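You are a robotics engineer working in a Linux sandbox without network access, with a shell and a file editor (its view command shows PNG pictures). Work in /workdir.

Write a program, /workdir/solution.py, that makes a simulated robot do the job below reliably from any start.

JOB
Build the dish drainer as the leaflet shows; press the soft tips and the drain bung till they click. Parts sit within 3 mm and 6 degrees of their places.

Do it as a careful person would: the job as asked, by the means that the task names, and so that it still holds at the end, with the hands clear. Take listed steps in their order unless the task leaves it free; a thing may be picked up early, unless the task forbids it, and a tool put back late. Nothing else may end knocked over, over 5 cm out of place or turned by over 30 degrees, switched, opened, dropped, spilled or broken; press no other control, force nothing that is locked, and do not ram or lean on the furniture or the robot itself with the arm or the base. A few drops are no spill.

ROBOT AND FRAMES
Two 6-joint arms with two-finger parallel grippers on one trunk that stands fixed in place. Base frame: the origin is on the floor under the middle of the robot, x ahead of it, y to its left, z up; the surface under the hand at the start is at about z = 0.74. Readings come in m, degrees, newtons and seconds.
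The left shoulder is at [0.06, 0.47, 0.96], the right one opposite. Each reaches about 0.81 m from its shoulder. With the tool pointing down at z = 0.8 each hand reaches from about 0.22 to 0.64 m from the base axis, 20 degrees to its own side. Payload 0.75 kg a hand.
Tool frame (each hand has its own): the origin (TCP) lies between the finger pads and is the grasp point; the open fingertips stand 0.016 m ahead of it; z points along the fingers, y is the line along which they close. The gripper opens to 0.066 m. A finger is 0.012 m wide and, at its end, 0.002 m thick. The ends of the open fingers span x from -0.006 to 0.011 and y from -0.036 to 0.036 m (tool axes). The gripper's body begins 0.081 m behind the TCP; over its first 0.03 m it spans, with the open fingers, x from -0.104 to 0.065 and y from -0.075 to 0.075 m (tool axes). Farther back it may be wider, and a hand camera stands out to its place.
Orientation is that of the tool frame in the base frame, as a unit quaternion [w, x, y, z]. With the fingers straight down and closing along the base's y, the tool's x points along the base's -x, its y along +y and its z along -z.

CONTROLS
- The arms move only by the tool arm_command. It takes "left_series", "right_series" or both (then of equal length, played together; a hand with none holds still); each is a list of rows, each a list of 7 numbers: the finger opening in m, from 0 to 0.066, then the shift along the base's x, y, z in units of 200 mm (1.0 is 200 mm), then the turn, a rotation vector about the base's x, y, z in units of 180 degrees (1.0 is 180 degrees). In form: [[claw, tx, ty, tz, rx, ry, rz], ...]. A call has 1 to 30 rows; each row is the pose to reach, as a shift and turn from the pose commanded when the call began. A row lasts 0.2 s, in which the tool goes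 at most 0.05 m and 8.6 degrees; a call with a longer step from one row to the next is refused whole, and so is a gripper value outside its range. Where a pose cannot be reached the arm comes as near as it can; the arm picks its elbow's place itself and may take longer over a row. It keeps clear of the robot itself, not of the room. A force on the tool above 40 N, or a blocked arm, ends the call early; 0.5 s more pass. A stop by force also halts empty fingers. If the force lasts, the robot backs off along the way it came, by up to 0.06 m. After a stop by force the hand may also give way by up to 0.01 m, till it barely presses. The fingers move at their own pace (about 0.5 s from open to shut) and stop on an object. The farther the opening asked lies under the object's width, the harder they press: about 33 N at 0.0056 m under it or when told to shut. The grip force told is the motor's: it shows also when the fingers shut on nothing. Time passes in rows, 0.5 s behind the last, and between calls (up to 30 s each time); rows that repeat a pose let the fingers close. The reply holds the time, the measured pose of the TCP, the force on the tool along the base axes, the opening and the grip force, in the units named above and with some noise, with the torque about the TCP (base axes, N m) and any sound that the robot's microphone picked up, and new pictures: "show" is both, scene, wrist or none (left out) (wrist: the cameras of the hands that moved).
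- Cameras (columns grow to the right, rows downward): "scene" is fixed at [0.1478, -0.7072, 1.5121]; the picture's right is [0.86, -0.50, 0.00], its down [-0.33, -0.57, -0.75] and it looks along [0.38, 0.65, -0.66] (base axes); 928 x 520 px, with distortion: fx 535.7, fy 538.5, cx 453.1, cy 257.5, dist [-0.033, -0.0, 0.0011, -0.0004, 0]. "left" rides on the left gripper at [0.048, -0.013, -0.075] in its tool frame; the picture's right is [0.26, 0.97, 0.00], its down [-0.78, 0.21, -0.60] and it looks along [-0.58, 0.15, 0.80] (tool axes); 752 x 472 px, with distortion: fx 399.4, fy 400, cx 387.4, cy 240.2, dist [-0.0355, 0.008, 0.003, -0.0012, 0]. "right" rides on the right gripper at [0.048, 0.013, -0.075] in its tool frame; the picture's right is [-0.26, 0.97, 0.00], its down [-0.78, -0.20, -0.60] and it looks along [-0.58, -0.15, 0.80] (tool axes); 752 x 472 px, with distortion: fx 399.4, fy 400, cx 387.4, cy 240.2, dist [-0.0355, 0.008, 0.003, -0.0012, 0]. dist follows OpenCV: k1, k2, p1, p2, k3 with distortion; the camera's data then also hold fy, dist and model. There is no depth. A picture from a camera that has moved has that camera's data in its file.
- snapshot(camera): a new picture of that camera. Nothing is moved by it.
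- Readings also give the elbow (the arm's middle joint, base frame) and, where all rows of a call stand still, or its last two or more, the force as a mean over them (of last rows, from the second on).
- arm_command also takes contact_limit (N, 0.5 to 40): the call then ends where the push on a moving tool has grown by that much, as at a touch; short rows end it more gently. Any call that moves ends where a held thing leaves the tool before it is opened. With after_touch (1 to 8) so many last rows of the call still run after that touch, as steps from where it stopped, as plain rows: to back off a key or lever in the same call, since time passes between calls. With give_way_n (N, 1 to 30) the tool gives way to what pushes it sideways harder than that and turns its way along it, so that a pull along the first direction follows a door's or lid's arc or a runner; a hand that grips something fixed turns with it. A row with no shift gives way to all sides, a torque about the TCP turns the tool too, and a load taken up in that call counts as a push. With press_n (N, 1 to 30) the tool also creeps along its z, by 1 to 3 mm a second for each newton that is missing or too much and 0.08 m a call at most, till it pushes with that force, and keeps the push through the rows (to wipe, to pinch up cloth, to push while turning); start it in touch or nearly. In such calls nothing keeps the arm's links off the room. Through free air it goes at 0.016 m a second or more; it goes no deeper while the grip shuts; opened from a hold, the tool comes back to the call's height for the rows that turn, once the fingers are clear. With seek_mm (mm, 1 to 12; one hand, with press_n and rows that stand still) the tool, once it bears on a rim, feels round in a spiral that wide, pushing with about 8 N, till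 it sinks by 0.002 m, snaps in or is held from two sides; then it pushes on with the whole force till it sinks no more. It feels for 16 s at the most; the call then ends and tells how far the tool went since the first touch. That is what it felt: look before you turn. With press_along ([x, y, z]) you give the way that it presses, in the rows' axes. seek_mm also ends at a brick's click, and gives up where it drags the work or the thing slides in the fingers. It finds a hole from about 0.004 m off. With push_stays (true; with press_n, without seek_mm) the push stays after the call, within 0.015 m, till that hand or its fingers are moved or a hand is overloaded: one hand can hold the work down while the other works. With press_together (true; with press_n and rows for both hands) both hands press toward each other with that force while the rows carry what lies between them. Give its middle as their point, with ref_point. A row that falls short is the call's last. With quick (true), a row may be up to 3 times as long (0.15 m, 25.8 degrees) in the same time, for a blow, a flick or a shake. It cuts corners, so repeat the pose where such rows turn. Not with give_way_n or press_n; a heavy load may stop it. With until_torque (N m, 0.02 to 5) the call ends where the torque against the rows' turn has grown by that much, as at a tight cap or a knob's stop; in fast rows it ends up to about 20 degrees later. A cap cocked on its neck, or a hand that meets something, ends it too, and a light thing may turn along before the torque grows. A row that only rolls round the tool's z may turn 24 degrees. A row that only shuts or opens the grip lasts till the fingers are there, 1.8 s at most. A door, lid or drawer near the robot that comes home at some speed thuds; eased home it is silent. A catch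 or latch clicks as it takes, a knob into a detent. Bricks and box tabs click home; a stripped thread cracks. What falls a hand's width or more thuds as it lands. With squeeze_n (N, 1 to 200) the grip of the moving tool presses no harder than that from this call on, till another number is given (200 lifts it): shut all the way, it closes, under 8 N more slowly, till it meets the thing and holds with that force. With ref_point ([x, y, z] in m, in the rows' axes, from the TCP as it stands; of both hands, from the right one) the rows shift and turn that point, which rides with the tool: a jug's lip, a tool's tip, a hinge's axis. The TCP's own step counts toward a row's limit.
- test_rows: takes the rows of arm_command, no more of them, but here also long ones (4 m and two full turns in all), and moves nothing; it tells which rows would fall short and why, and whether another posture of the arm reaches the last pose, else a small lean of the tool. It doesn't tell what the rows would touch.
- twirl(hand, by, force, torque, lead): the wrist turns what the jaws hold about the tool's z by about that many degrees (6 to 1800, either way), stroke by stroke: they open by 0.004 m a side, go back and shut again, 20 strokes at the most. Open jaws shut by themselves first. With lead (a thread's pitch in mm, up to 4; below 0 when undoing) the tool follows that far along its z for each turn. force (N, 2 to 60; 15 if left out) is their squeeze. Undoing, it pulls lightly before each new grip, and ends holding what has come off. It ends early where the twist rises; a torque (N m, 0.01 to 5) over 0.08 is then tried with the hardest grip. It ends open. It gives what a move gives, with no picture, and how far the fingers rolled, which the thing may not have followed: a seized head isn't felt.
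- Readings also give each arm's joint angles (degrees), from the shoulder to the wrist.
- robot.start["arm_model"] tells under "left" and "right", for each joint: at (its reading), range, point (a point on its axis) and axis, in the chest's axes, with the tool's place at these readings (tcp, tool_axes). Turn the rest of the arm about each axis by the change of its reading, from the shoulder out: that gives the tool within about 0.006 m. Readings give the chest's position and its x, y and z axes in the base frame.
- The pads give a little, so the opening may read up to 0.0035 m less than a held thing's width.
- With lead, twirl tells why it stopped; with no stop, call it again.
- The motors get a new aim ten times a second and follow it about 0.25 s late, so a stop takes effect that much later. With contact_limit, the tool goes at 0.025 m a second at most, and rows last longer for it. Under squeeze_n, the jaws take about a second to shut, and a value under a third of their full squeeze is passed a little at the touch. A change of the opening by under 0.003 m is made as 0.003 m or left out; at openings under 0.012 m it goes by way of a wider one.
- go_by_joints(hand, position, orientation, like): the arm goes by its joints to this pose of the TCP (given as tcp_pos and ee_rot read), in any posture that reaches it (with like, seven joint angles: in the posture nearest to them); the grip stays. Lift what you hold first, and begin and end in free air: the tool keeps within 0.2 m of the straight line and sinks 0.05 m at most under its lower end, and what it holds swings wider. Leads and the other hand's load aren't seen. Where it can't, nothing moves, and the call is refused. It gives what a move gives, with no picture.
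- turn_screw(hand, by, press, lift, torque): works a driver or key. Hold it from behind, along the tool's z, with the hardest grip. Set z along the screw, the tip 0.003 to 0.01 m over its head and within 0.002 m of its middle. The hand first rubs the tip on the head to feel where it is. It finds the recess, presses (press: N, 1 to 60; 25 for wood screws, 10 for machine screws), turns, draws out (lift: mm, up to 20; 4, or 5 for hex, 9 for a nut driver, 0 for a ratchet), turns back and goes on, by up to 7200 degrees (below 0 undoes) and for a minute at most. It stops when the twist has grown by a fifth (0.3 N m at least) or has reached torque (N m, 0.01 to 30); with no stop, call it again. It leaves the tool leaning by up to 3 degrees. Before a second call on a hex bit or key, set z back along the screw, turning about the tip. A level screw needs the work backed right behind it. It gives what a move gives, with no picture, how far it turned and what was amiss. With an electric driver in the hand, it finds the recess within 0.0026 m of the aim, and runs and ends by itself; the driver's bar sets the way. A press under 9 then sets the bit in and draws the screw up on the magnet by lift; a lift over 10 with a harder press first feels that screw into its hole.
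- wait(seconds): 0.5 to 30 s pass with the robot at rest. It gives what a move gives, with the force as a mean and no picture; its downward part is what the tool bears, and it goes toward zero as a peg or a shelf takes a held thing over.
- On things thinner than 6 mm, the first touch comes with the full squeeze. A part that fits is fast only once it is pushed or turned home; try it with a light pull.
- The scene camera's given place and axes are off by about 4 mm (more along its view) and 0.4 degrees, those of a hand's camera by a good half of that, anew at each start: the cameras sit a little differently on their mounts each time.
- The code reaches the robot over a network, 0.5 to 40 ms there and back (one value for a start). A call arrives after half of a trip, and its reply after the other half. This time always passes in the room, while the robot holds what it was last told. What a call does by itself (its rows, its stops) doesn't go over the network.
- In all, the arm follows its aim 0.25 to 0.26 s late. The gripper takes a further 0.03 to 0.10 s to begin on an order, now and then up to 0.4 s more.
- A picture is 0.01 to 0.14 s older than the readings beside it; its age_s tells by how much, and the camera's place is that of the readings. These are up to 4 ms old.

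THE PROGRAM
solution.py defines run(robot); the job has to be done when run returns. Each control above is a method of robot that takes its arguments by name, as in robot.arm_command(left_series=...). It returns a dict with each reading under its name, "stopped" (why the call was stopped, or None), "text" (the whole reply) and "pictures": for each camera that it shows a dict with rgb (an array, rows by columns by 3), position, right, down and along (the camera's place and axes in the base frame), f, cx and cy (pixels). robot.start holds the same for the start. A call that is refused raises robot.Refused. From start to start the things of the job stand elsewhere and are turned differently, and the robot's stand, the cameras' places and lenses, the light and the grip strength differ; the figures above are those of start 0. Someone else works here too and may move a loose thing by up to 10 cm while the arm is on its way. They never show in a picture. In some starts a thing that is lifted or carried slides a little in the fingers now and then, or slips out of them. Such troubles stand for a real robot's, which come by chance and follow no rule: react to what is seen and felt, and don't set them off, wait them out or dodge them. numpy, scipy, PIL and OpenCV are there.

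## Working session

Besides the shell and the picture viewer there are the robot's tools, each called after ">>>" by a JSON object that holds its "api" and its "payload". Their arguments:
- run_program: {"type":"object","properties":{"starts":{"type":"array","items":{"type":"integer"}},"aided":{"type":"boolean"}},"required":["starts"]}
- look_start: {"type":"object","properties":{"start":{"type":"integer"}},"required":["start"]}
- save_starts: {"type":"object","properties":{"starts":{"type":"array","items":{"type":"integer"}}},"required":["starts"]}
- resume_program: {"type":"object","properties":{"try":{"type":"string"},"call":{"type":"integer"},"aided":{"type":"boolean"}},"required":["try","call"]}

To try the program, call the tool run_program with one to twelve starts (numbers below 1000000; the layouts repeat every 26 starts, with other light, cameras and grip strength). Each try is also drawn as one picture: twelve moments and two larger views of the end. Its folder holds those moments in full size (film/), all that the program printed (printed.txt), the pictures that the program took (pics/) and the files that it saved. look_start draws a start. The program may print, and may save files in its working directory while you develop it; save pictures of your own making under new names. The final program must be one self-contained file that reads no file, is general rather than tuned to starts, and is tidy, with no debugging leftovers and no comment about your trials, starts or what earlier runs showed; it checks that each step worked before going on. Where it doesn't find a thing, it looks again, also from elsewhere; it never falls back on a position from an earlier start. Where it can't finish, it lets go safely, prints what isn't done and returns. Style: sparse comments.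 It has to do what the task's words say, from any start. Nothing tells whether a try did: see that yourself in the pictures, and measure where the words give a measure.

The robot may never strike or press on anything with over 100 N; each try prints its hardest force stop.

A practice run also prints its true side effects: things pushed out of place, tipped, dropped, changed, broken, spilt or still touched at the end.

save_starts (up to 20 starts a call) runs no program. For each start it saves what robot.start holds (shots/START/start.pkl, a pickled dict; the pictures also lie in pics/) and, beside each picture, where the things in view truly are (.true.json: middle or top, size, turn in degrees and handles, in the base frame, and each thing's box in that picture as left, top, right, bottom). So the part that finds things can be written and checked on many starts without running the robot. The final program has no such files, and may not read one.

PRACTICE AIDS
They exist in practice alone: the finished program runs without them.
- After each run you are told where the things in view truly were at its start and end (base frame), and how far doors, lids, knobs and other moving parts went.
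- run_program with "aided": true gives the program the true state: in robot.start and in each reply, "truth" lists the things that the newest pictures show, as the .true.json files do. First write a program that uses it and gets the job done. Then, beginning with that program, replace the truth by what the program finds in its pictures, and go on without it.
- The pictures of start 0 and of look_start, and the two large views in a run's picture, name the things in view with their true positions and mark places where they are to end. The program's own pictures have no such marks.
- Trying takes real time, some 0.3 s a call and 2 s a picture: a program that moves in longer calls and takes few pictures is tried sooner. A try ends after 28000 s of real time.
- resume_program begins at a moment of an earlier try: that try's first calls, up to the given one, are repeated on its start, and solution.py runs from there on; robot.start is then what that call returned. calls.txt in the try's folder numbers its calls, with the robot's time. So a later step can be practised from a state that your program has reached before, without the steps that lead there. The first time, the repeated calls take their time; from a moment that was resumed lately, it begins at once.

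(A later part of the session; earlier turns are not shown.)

```bash
cd /workdir; cp solution.py old/final_run025.py; awk -F'[ |]' '$1>=620 && $1<=650' runs/024_start307/log.txt | grep -v "look \|settle\|travel" | sed 's/array//g' | cut -c1-170 | head -40; echo; awk -F'[ |]' '$1>=530 && $1<=625' runs/024_start306/log.txt | grep -v "look \|settle\|travel\|spot" | sed 's/array//g' | cut -c1-170 | head -60
```

```text
626 1114|  check hoop 2 share 0.87 support 130 [-0.15  0.07 -0.42  0.09  0.04  0.19] [0.32 0.32 0.11]
626 1114| ===== hoop 1
626 1114| PICK hoop left 0.7 [-31.28  43.83  63.22  -1.35  71.9  -30.57] [ 0.  0. -1.] [ 3.  -0.  96.6]
628 1117|   confirm hoop share 0.43 support 27 [-1.79  7.52 -0.15 -0.09 -0.77 -0.53]
628 1117| TROUBLE the hoop is not where it was
630 1119| ===== hoop 1
633 1128|   inspect hoop [-14.73 188.26  14.86] [ 0.   -1.   -0.02] share 0.32 rival 0.33 1
637 1146|   spot hoop [-14.73 188.26  14.86] 2 (([ -2.44, 188.81,  10.82]), ([-0.  , -1.  , -0.08]), '0.30 46')
637 1146|   spot hoop [-64.73 188.26  14.86] 2 (([-16.02, 189.94,  15.89]), ([ 0.02, -1.  ,  0.  ]), '0.39 55')
637 1146|   spot hoop [-14.73 138.26  14.86] 1 (([-53.43, 118.  ,  23.06]), ([0.  , 1.  , 0.02]), '0.43 43')
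637 1146|   spot hoop [-14.73 238.26  14.86] 2 (([-13.4 , 195.43,  13.54]), ([ 0.  , -1.  , -0.02]), '0.29 43')
637 1146|   spot hoop [ 35.27 188.26  14.86] 2 (([-12.81, 188.2 ,  21.25]), ([-0.13, -0.99, -0.01]), '0.33 49')
637 1146|   spot hoop [-64.73 138.26  14.86] 2 (([-62.73, 108.48,  17.79]), ([-1.  , -0.01, -0.  ]), '0.80 79')
637 1146| found hoop (([-62.73, 108.48,  17.79]), ([-1.  , -0.01, -0.  ]))
639 1159|   inspect hoop [-64.2  109.53  22.32] [-1.   -0.   -0.01] share 0.45 rival 0.35 1
642 1171|   spot hoop [-64.2  109.53  22.32] 2 (([-51.59, 113.19,  23.1 ]), ([-1.  , -0.  , -0.01]), '0.43 82')
642 1171|   spot hoop [-114.2   109.53   22.32] 2 (([-64.03, 108.15,  19.49]), ([-0.99, -0.12, -0.07]), '0.37 48')
642 1171|   spot hoop [-64.2   59.53  22.32] 1 (([-70.22,  76.9 ,  22.43]), ([-1.  ,  0.01, -0.  ]), '0.75 52')
642 1171| found hoop (([-70.22,  76.9 ,  22.43]), ([-1.  ,  0.01, -0.  ]))
644 1180|   inspect hoop [-69.5   76.65  22.24] [-1.    0.01 -0.04] share 0.29 rival 0.26 1
644 1180| TROUBLE the hoop is not to be found
646 1182| ===== hoop 1
649 1193|   spot hoop [-69.5   76.65  22.24] 2 (([-60.11, 113.13,  21.19]), ([-1.  , -0.06, -0.01]), '0.36 54')
649 1193|   spot hoop [-119.5    76.65   22.24] 2 (([-85.36, 106.5 ,  16.12]), ([-0.99, -0.06, -0.14]), '0.31 45')
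649 1193|   spot hoop [-69.5   26.65  22.24] 0 None
649 1193|   spot hoop [-69.5  126.65  22.24] 1 (([-60.47, 113.57,  23.  ]), ([-1.  ,  0.02,  0.03]), '0.44 37')
649 1193|   spot hoop [-19.5   76.65  22.24] 2 (([-60.51, 108.29,  20.85]), ([-1.  , -0.01, -0.  ]), '0.42 55')
649 1193|   spot hoop [-119.5    26.65   22.24] 2 (([-101.67,  -14.88,   22.14]), ([ 0.83, -0.56,  0.  ]), '0.14 11')
649 1193|   spot hoop [-119.5   126.65   22.24] 2 (([-79.7 , 107.71,  19.32]), ([-1.  , -0.01, -0.04]), '0.34 54')
649 1193|   spot hoop [-19.5   26.65  22.24] 1 (([-1.8 ,  0.71, 21.59]), ([ 0.99, -0.15, -0.01]), '0.20 8')
649 1193|   spot hoop [-19.5  126.65  22.24] 2 (([-59.09, 113.91,  20.93]), ([-1.  ,  0.08, -0.01]), '0.37 56')
649 1193|   spot hoop [-169.5    76.65   22.24] 2 (([-127.33,   93.81,   24.88]), ([1.  , 0.05, 0.05]), '0.18 30')
649 1193|   spot hoop [-69.5  -23.35  22.24] 2 (([-62.53, -45.93,  23.68]), ([-0.98, -0.19,  0.03]), '0.36 20')
649 1193|   spot hoop [-69.5  176.65  22.24] 2 (([-74.98, 134.44,  20.36]), ([-0.96, -0.28, -0.06]), '0.24 40')
649 1193|   spot hoop [30.5  76.65 22.24] 2 (([ 62.26, 111.94,  22.05]), ([ 1.  , -0.01, -0.01]), '0.56 42')
649 1193| found hoop (([ 62.26, 111.94,  22.05]), ([ 1.  , -0.01, -0.01]))

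535 968|  check hoop 4 share 0.94 support 146 [ 0.48  0.29 -0.3  -0.   -0.05 -0.01] [0.27 0.26 0.1 ]
535 968| ===== hoop 3
535 968| PICK hoop left 0.9 [-19.96  32.16  86.12 -13.82  53.97 -12.43] [-0.06 -0.25 -0.97] [ 2.46  2.05 96.52]
537 972|   confirm hoop share 0.45 support 31 [ 0.45  8.45  0.12  0.87 -0.07  0.38]
537 972| TROUBLE the hoop is not where it was
539 974| ===== hoop 3
542 983|   inspect hoop [-10.3  258.07  63.86] [ 0.02 -0.02  1.  ] share 0.33 rival 0.25 1
546 1000| found hoop (([-11.5 , 230.02,  15.33]), ([-1.  , -0.  ,  0.01]))
548 1012|   inspect hoop [ -9.91 237.96  14.27] [-0.36 -0.93 -0.01] share 0.24 rival 0.22 1
551 1022| found hoop (([-47.63, 123.28,  30.27]), ([0.01, 0.99, 0.15]))
553 1033|   inspect hoop [-58.45 113.41  22.2 ] [-1.   -0.02  0.02] share 0.44 rival 0.43 1
553 1033| TROUBLE the hoop is not to be found
555 1035| ===== hoop 3
558 1046| found hoop (([ 67.54, 112.6 ,  18.99]), ([ 1.  , -0.01, -0.02]))
560 1055|   inspect hoop [ 69.04 109.74  16.85] [ 1.    0.   -0.09] share 0.60 rival 0.54 1
561 1060|   inspect hoop [ 69.21 109.75  16.86] [ 0.99  0.   -0.11] share 0.54 rival 0.00 1
561 1060| TROUBLE the hoop cannot be taken
563 1062| ===== hoop 3
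563 1062| TROUBLE the hoop cannot be taken
565 1064| ===== hoop 3
565 1064| PICK hoop left 0.9 [-23.96  34.46  81.93 -12.83  54.9  -17.28] [-0.06 -0.25 -0.97] [ 2.46  2.05 96.52]
568 1073|   confirm hoop share 0.35 support 16 [-0.01 -2.9  -0.01 -0.35 -0.02  0.12]
568 1073| TROUBLE the hoop is not where it was
570 1074| ===== hoop 3
573 1084|   inspect hoop [ -8.03 220.5   65.24] [0.02 0.02 1.  ] share 0.42 rival 0.34 1
576 1095| found hoop (([-51.34, 111.79,  24.34]), ([-1.  ,  0.01,  0.04]))
578 1103|   inspect hoop [-65.25 110.35  22.68] [-1.    0.   -0.01] share 0.56 rival 0.48 1
579 1107|   inspect hoop [-57.45 110.52  23.52] [-1.    0.01  0.02] share 0.55 rival 0.44 1
579 1107| PICK hoop left inf [-43.71  46.46  72.76  -0.11  61.18  47.4 ] [ 0. -1.  0.] [ 3.  14.5 88.6]
581 1113|   confirm hoop share 0.58 support 20 [ 0.14 -2.77 -0.5  -0.37  0.17  0.37]
585 1119|  grasp hoop left width 4.2 [-1.22 -0.32 -1.02 -0.05  0.18 -0.28]
587 1123| NEXT pass 5.8
588 1128| !! stopped in row 20 (left hand): the arm was blocked; the commanded pose is now the measured None
588 1128| TROUBLE the left arm was stopped: stopped in row 20 (left hand): the arm was blocked; the commanded pose is now the measured one
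591 1131| ===== hoop 3
591 1131| NEXT pass 5.8
593 1133| !! stopped in row 5 (left hand): the arm was blocked; the commanded pose is now the measured  None
593 1133| TROUBLE the left arm was stopped: stopped in row 5 (left hand): the arm was blocked; the commanded pose is now the measured one
596 1136| ===== hoop 2
596 1136| NEXT pass 5.7
597 1137| !! stopped (left hand): the held thing left the tool; the commanded pose is now the measured  thud
598 1142| TROUBLE the hoop slipped out of the fingers
602 1147| ===== hoop 2
602 1147| TROUBLE the hoop cannot be taken
604 1149| ===== hoop 2
604 1149| TROUBLE the hoop cannot be taken
606 1151| ===== hoop 2
606 1151| TROUBLE the hoop cannot be taken
608 1153| ===== hoop 2
612 1168| found hoop (([-88.07, -52.9 ,  28.01]), ([0.55, 0.83, 0.11]))
614 1174|   inspect hoop [-83.94 -67.34  22.35] [ 0.78 -0.62 -0.01] share 0.38 rival 0.26 1
617 1186| found hoop (([-40.45,   4.6 ,  19.92]), ([ 0.57,  0.82, -0.05]))
620 1200|   inspect hoop [-44.74  -1.66  22.4 ] [0.6  0.8  0.03] share 0.52 rival 0.46 1
621 1204|   inspect hoop [-44.87  -1.48  23.09] [0.59 0.81 0.01] share 0.53 rival 0.46 1
622 1208|   inspect hoop [-44.62  -1.86  22.38] [0.59 0.81 0.01] share 0.49 rival 0.00 1
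622 1208| TROUBLE the hoop cannot be taken
624 1210| ===== hoop 2
624 1210| TROUBLE the hoop cannot be taken
```

```bash
cd /workdir && awk -F'[ |]' '$1>=46 && $1<=112' runs/024_start305/log.txt | grep -v "settle" | sed 's/array//g' | cut -c1-175 | head -70
```

```text
46 114|   look left doubt 1.3 share 0.87 support 26 [-0.18  0.14  0.16  0.03  0.01  0.01]
46 114|   spot bung [211.37 287.92   9.6 ] 2 (([210.3 , 286.28,   9.37]), ([0.27, 0.96, 0.01]), '0.83 33')
46 114| found bung (([210.3 , 286.28,   9.37]), ([0.27, 0.96, 0.01]))
46 114|   travel left 2 1.0 [  1.56  54.02  59.49 -60.56  53.7  -27.27]
47 118|   look left doubt 1.5 share 0.96 support 12 [ 0.23  0.02  0.28 -0.01 -0.05  0.01]
47 118|   travel left 2 1.0 [ -24.11   58.94   41.66   21.41   53.94 -143.32]
48 121|   look left doubt 1.3 share 0.78 support 36 [-0.16  0.61 -0.27  0.05  0.    0.04]
48 121|   inspect bung [210.52 286.03   9.62] [ 0.26  0.97 -0.05] share 0.87 rival 0.47 1
48 121| CLEAR divider inf 3.744111950947519
48 121|   travel left 2 1.0 [-17.14  42.07  58.72   1.93  59.55 -20.42]
50 128|   look left doubt 1.2 share 0.91 support 21 [ 0.23 -0.15  0.09 -0.04 -0.04 -0.01]
50 128|   confirm divider share 0.74 support 34 [ 0.06 -0.23  0.11 -0.    0.35 -0.95]
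56 137|  grasp divider left width 2.0 [-0.52 -0.65 -1.27  0.03  0.1  -0.28]
58 139| DROP divider [133.01 289.33  70.08]
61 143| TROUBLE the left arm was stopped: injected
65 147| ===== the drain bung
65 147| FETCH bung left 6.7 [-12.78  63.55  49.55  -7.25  28.52   0.71] [-0.01  1.    0.04] [-15.3    5.04  14.4 ] 0.028
65 147|   travel left 1 1.0 [-12.76  60.21  50.22  -7.09  31.18   0.54]
67 151|   look left doubt 1.2 share 0.95 support 4 [ 0.18 -0.02  0.18  0.01 -0.01 -0.  ]
67 151|   confirm bung share 0.59 support 20 [ 0.37 -0.25  0.05  0.16 -0.06 -0.56]
79 177|  grasp bung left width 0.0 [12.33 -5.87 44.12 -0.45 -4.17 -0.9 ]
82 182| TROUBLE the fingers missed the bung
84 184| ===== the drain bung
84 184|   travel left 1 1.0 [-14.9   56.18  51.58  -1.67  46.29 -10.61]
86 187|   look left doubt 1.1 share 0.84 support 6 [ 0.15  0.04  0.29  0.01 -0.02  0.01]
86 187|   travel left 2 1.0 [   0.71   59.42   58.83  -71.95   42.42 -102.29]
87 193|   look left doubt 1.5 share 0.73 support 24 [-0.53 -0.11 -0.29 -0.01  0.08 -0.04]
87 193|   inspect bung [209.75 286.46  10.44] [ 0.26  0.97 -0.  ] share 0.59 rival 0.41 1
87 193| FETCH bung left 8.0 [-13.84  63.48  49.31   0.13  29.24  -7.48] [-0.06  1.    0.05] [-15.47   4.51  14.54] 0.028
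87 193|   travel left 2 1.0 [-13.82  60.16  49.94  -0.27  31.91  -7.02]
89 201|   look left doubt 1.2 share 0.00 support 0 [ 0.  0.  0.  0. -0.  0.]
89 201|   confirm bung share 0.85 support 10 [-0.23 -0.73 -0.04 -0.17  0.52  0.19]
95 213| !! stopped in row 8 (left hand): the force on the tool passed its limit at 40 N (the readings None
95 213| TROUBLE the left arm was stopped: stopped in row 8 (left hand): the force on the tool passed its limit at 40 N (the readings are from after the stop); the commanded po
97 215| ===== the drain bung
97 215| FETCH bung left 9.7 [-12.57  61.56  55.25  -9.96  21.22   4.06] [-0.02  1.   -0.01] [-15.08   5.49  15.22] 0.028
98 216|   travel left 1 1.0 [-12.56  58.1   56.06  -9.47  23.86   3.54]
100 218|   look left doubt 1.2 share 0.00 support 0 [ 0.  0. -0. -0.  0.  0.]
100 218|   confirm bung share 0.71 support 6 [ 0.5  -0.1   0.78 -0.05 -0.21 -0.38]
106 230| !! stopped in row 9 (left hand): the force on the tool passed its limit at 40 N (the readings None
106 230| TROUBLE the left arm was stopped: stopped in row 9 (left hand): the force on the tool passed its limit at 40 N (the readings are from after the stop); the commanded p
108 232| ===== the drain bung
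108 232| FETCH bung left 10.9 [-13.62  66.55  41.81  -2.18  37.39 -11.19] [-0.16  0.99  0.04] [-12.74   3.96  14.94] 0.028
109 234|   travel left 1 1.0 [-13.61  63.33  42.37  -2.34  40.05 -10.97]
111 236|   look left doubt 1.2 share 0.78 support 4 [-0.65  0.12 -0.69 -0.04  0.06  0.01]
111 236|   confirm bung share 0.69 support 17 [ 0.69 -0.37  0.44 -1.3   0.67  1.76]
```

```bash
cd /workdir && awk -F'[ |]' '$1>=660 && $1<=790' runs/024_start307/log.txt | grep -v "look \|settle\|travel\|spot\|sink\|=====" | sed 's/array//g' | cut -c1-165 | head -48; echo; awk -F'[ |]' '$1>=815 && $1<=930' runs/024_start304/log.txt | grep -v "look \|settle\|travel\|spot" | sed 's/array//g' | cut -c1-150 | head -50
```

```text
663 1221|   inspect white cup [ 108.59 -437.93   48.95] [ 0.01 -0.17  0.98] share 0.75 rival 0.00 1
663 1221| PICK white cup right 0.9 [  8.52  41.44  77.93 -26.57  42.01  69.13] [-0.57  0.   -0.82] [ 0.    0.98 78.64]
665 1228|   confirm white cup share 0.80 support 62 [-0.07 -0.22 -1.55  0.78  0.2   0.41]
670 1235|  grasp white cup right width 51.0 [ 1.32 -0.96 -0.17 -0.16 -0.09 -0.3 ]
672 1239| NEXT seat 0.6
673 1241| DROP white cup [  55.44 -148.21  114.6 ]
676 1246| TROUBLE the right arm was stopped: injected
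685 1268| found white cup None
692 1290| found white cup (([258.01, -24.23,  23.  ]), ([-0.06, -1.  , -0.06]))
694 1302|   inspect white cup [271.58 -27.63  24.87] [-0.99  0.15 -0.02] share 0.56 rival 0.42 1
694 1302| TROUBLE the white cup cannot be taken
696 1305| TROUBLE the white cup cannot be taken
698 1308| TROUBLE the white cup cannot be taken
700 1310| TROUBLE the white cup cannot be taken
702 1312| TROUBLE the white cup cannot be taken
704 1315| TROUBLE the white cup cannot be taken
706 1317| AHEAD white cup inf inf
706 1317| TROUBLE the white cup cannot be taken
710 1326|   ribs [[0.07463737124184348, 0.16836156102675645], [0.020021398185105455, 0.006801983263040269]]
710 1326|   inspect teal cup [ 155.35 -227.18   54.42] [ 0.   -0.01  1.  ] share 0.69 rival 0.66 2.20378310011911
711 1330|   ribs [[0.0719097027856211, 0.16823019559023164], [0.01989828881974904, 0.012573792357942813]]
711 1330|   inspect teal cup [ 155.14 -227.43   54.99] [-0.    0.01  1.  ] share 0.63 rival 0.48 2.000840983953004
711 1330| PICK teal cup right 0.9 [ 26.94  58.51  45.66 -26.05  50.64  46.35] [-0.57  0.   -0.82] [ 0.    0.98 78.64]
714 1340|   confirm teal cup share 0.90 support 74 [-0.05 -0.19 -1.09  0.89  0.88  0.38]
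719 1348|  grasp teal cup right width 51.0 [ 0.53 -1.62  0.84 -0.09 -0.2   0.09]
721 1351| NEXT seat 0.4
724 1361|   measure teal cup 2 share 0.59 support 114 [ 0.25  0.17 -1.39  0.05 -0.4  -0.12] [0.15 0.18 0.11]
733 1371|   measure teal cup 2 share 0.73 support 138 [ 0.12  0.85 -0.28 -0.75  0.14 -0.2 ] [0.16 0.21 0.11]
733 1371|  bottomed True [-0.22  0.36  0.5 ]
739 1377|  check the teal cup share 0.71 support 144 [-0.54  0.41 -0.11  0.02  0.88  0.67] [0.21 0.21 0.09]
739 1377| AHEAD white cup inf inf
739 1377| TROUBLE the white cup cannot be taken
741 1380| PICK divider left 3.9 [ -23.73   45.81   97.3   136.98   32.67 -153.  ] [-0.91  0.   -0.42] [-14.89   0.    51.52]
743 1387|   confirm divider share 1.00 support 32 [-0.05  0.38 -0.   -0.01 -0.03 -0.21]
752 1398|  grasp divider left width 2.0 [-0.37  0.69 -0.26 -0.46 -0.06  0.22]
754 1401| DROP divider [129.2  291.59  83.78]
757 1405| TROUBLE the left arm was stopped: injected
760 1408| NEXT pass 3.4
764 1420|   measure divider 2 share 0.56 support 55 [13.04 -0.08  6.66 -0.14 -0.92 -0.08] [0.9  0.16 0.5 ]
764 1420| NEXT pass 3.6
768 1433|   measure divider 2 share 0.62 support 59 [12.49 -0.84  2.35  0.63  3.19 -0.57] [0.81 0.29 0.38]
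768 1433| NEXT pass 4.2
772 1445|   measure divider 2 share 0.81 support 73 [ 9.81  0.47  4.11 -0.14 -0.68  0.59] [0.23 0.21 0.28]
772 1445| NEXT  inf
778 1456|  lay divider left [-1.23 -2.1   0.25 -0.69  0.12 -0.19]
785 1469|   inspect divider [-228.72    7.28    1.03] [ 0.97  0.26 -0.01] share 0.71 rival 0.15 1
785 1469| TROUBLE the divider cannot be taken
787 1471| TROUBLE the divider cannot be taken

818 1458|  grasp divider left width 2.0 [ 0.85  0.02  1.1   0.03 -0.12  0.26]
820 1461| DROP divider [130.06 290.75  82.87]
823 1464| TROUBLE the left arm was stopped: injected
826 1467| ===== the divider
826 1467| NEXT pass 3.5
832 1487|   measure divider 2 share 0.84 support 79 [15.63 -0.07  5.94 -0.21  0.   -0.26] [0.2  0.1  0.27]
832 1487| NEXT pass 3.9
836 1498|   measure divider 2 share 0.78 support 80 [-2.66  0.32  0.7   0.23 -0.03  0.18] [0.12 0.17 0.2 ]
839 1506|   measure divider 1 share 0.76 support 19 [ 0.08 -0.42  0.05 -0.73 -0.    0.21] [0.66 0.53 0.67]
844 1513|  grasp divider right width 2.4 [0.22 0.7  0.35 0.25 0.03 0.05]
847 1518| NEXT seat 0.6
851 1527|   measure divider 2 share 0.94 support 103 [-1.45 -0.26  4.34 -0.44 -1.65 -0.88] [0.21 0.27 0.2 ]
851 1527|   confirm teal cup share 0.66 support 40 [-0.06 -0.91  0.31  0.13 -0.02 -0.1 ]
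857 1534|  sink step 3.0 force 0.9 height 89.2 [ 1.18 -0.27] 0.0024
858 1535|  sink step 3.0 force 2.1 height 88.0 [1.1  0.68] 0.0024
859 1536|  sink step 3.0 force 3.3 height 83.4 [-3.19  2.71] 0.0024
860 1538|  sink step 3.0 force 3.3 height 79.6 [-2.17  2.17] 0.0024
861 1539|  sink step 3.6 force 3.7 height 78.6 [-0.95  2.94] 0.0024
862 1540|  sink step 3.9 force 5.7 height 70.0 [-6.18  3.29] 0.0024
863 1541|  sink step 6.5 force 5.2 height 63.7 [-3.98  2.81] 0.0024
864 1542|  sink step 8.3 force 6.6 height 55.8 [-3.99  3.28] 0.0024
865 1544|  sink step 10.7 force 8.7 height 46.6 [-6.05  4.47] 0.0027
866 1545|  sink step 13.5 force 11.6 height 17.7 [-17.37   4.67] 0.0024
867 1546|  sink step 8.3 force 8.0 height 7.5 [-7.96  4.76] 0.0024
868 1548|  sink step 5.2 force 9.2 height 5.5 [-5.5  5.6] 0.0024
869 1549|  sink step 4.7 force 11.0 height 5.0 [-5.21  5.72] 0.0024
872 1552|   measure divider 2 share 0.74 support 48 [   5.51   -0.33 -118.55   -0.07   76.21   -0.18] [0.34 0.35 0.48]
872 1552|  bottomed True [-8.22  0.66 25.24]
872 1552| TROUBLE the right arm cannot reach on
876 1557| ===== the divider
876 1557| NEXT pass 6.0
879 1567|   measure divider 2 share 0.69 support 58 [ 0.62  0.61 -2.46  1.26  0.32 -0.46] [0.15 0.13 0.19]
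881 1572|   measure divider 1 share 0.94 support 29 [ 0.13  0.63  0.29 -1.84 -0.01  1.45] [0.72 0.21 0.72]
885 1578|  grasp divider left width 2.7 [ 0.65 -0.88  0.02 -0.15 -0.12  0.02]
888 1582| NEXT pass 3.3
893 1600|   measure divider 2 share 0.83 support 69 [ 0.82 -0.11  1.27 -0.16 -0.16  0.23] [0.17 0.23 0.18]
896 1609|   measure divider 1 share 0.55 support 18 [-0.05  1.46  0.15 -0.52  0.09 -0.47] [0.71 0.43 0.63]
900 1615|  grasp divider right width 2.7 [ 0.54 -0.31 -2.54 -0.21  0.23  0.08]
903 1619| NEXT seat 0.7
907 1631|   measure divider 2 share 0.80 support 71 [-0.16  1.66  2.99 -0.13  0.43 -1.46] [0.22 0.66 0.23]
908 1632|   measure divider 3 share 0.82 support 138 [-0.12  1.9   2.99 -0.44  0.46 -1.3 ] [0.16 0.53 0.16]
910 1644|   measure divider 4 share 0.86 support 205 [ 0.21  0.37  2.99 -0.63  0.65  0.67] [0.13 0.15 0.14]
910 1644|   confirm teal cup share 0.20 support 74 [-0.52  0.03  0.37  0.03 -0.09  1.95]
912 1652|  check the teal cup share 0.25 support 54 [ 2.81 -0.84  7.37 -0.77 -5.24 -0.33] [0.58 0.35 0.22]
912 1652| TROUBLE the teal cup is not in its place any more
915 1655| ===== the teal cup
915 1655| NEXT pass 4.1
919 1667|   measure divider 2 share 0.65 support 56 [ 0.23  0.02 -1.45  0.51 -0.19 -1.03] [0.22 0.39 0.17]
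921 1673|   measure divider 1 share 0.94 support 35 [-0.11 -0.62 -0.03  0.09 -0.08  0.35] [0.72 0.14 0.66]
927 1681|  grasp divider left width 2.0 [ 0.48 -1.25  0.12 -0.09 -0.07 -0.15]
```

```bash
cd /workdir; ls; cat mk.sh fin.sh; wc -l src/*.py solution.py; cmp solution.py old/final_run025.py && echo same
```

```text
G.pkl
__pycache__
cat.py
dev.py
ed.py
extra.json
fin.sh
hull.npy
lg.sh
mk.sh
old
pfit.py
pics
rg.sh
rs.py
runs
shots
sm.py
solution.py
src
start0
t.py
t2.py
t3.py
t4.py
t5.py
t6.py
tplan.py
v
#!/bin/bash
cd /workdir; (echo 'import os; os.environ["OMP_NUM_THREADS"]=os.environ["OPENBLAS_NUM_THREADS"]="1"'; cat src/[a-w]_*.py src/x_dev.py ${@:-src/y_run.py}) > solution.py; python3 -m py_compile solution.py
#!/bin/bash
cd /workdir; cat src/[a-w]_*.py | grep -v '#D$' > ${1:-solution.py}; python3 -m py_compile ${1:-solution.py}
   205 src/a_base.py
   269 src/b_cam.py
   120 src/c_kit.py
   314 src/d_arm.py
   319 src/e_shape.py
    97 src/f_room.py
   204 src/g_plan.py
   328 src/h_look.py
   232 src/i_hands.py
   257 src/j_job.py
    39 src/x_dev.py
     0 src/y_run.py
    29 src/z_drop.py
  2314 solution.py
  4727 total
same
```

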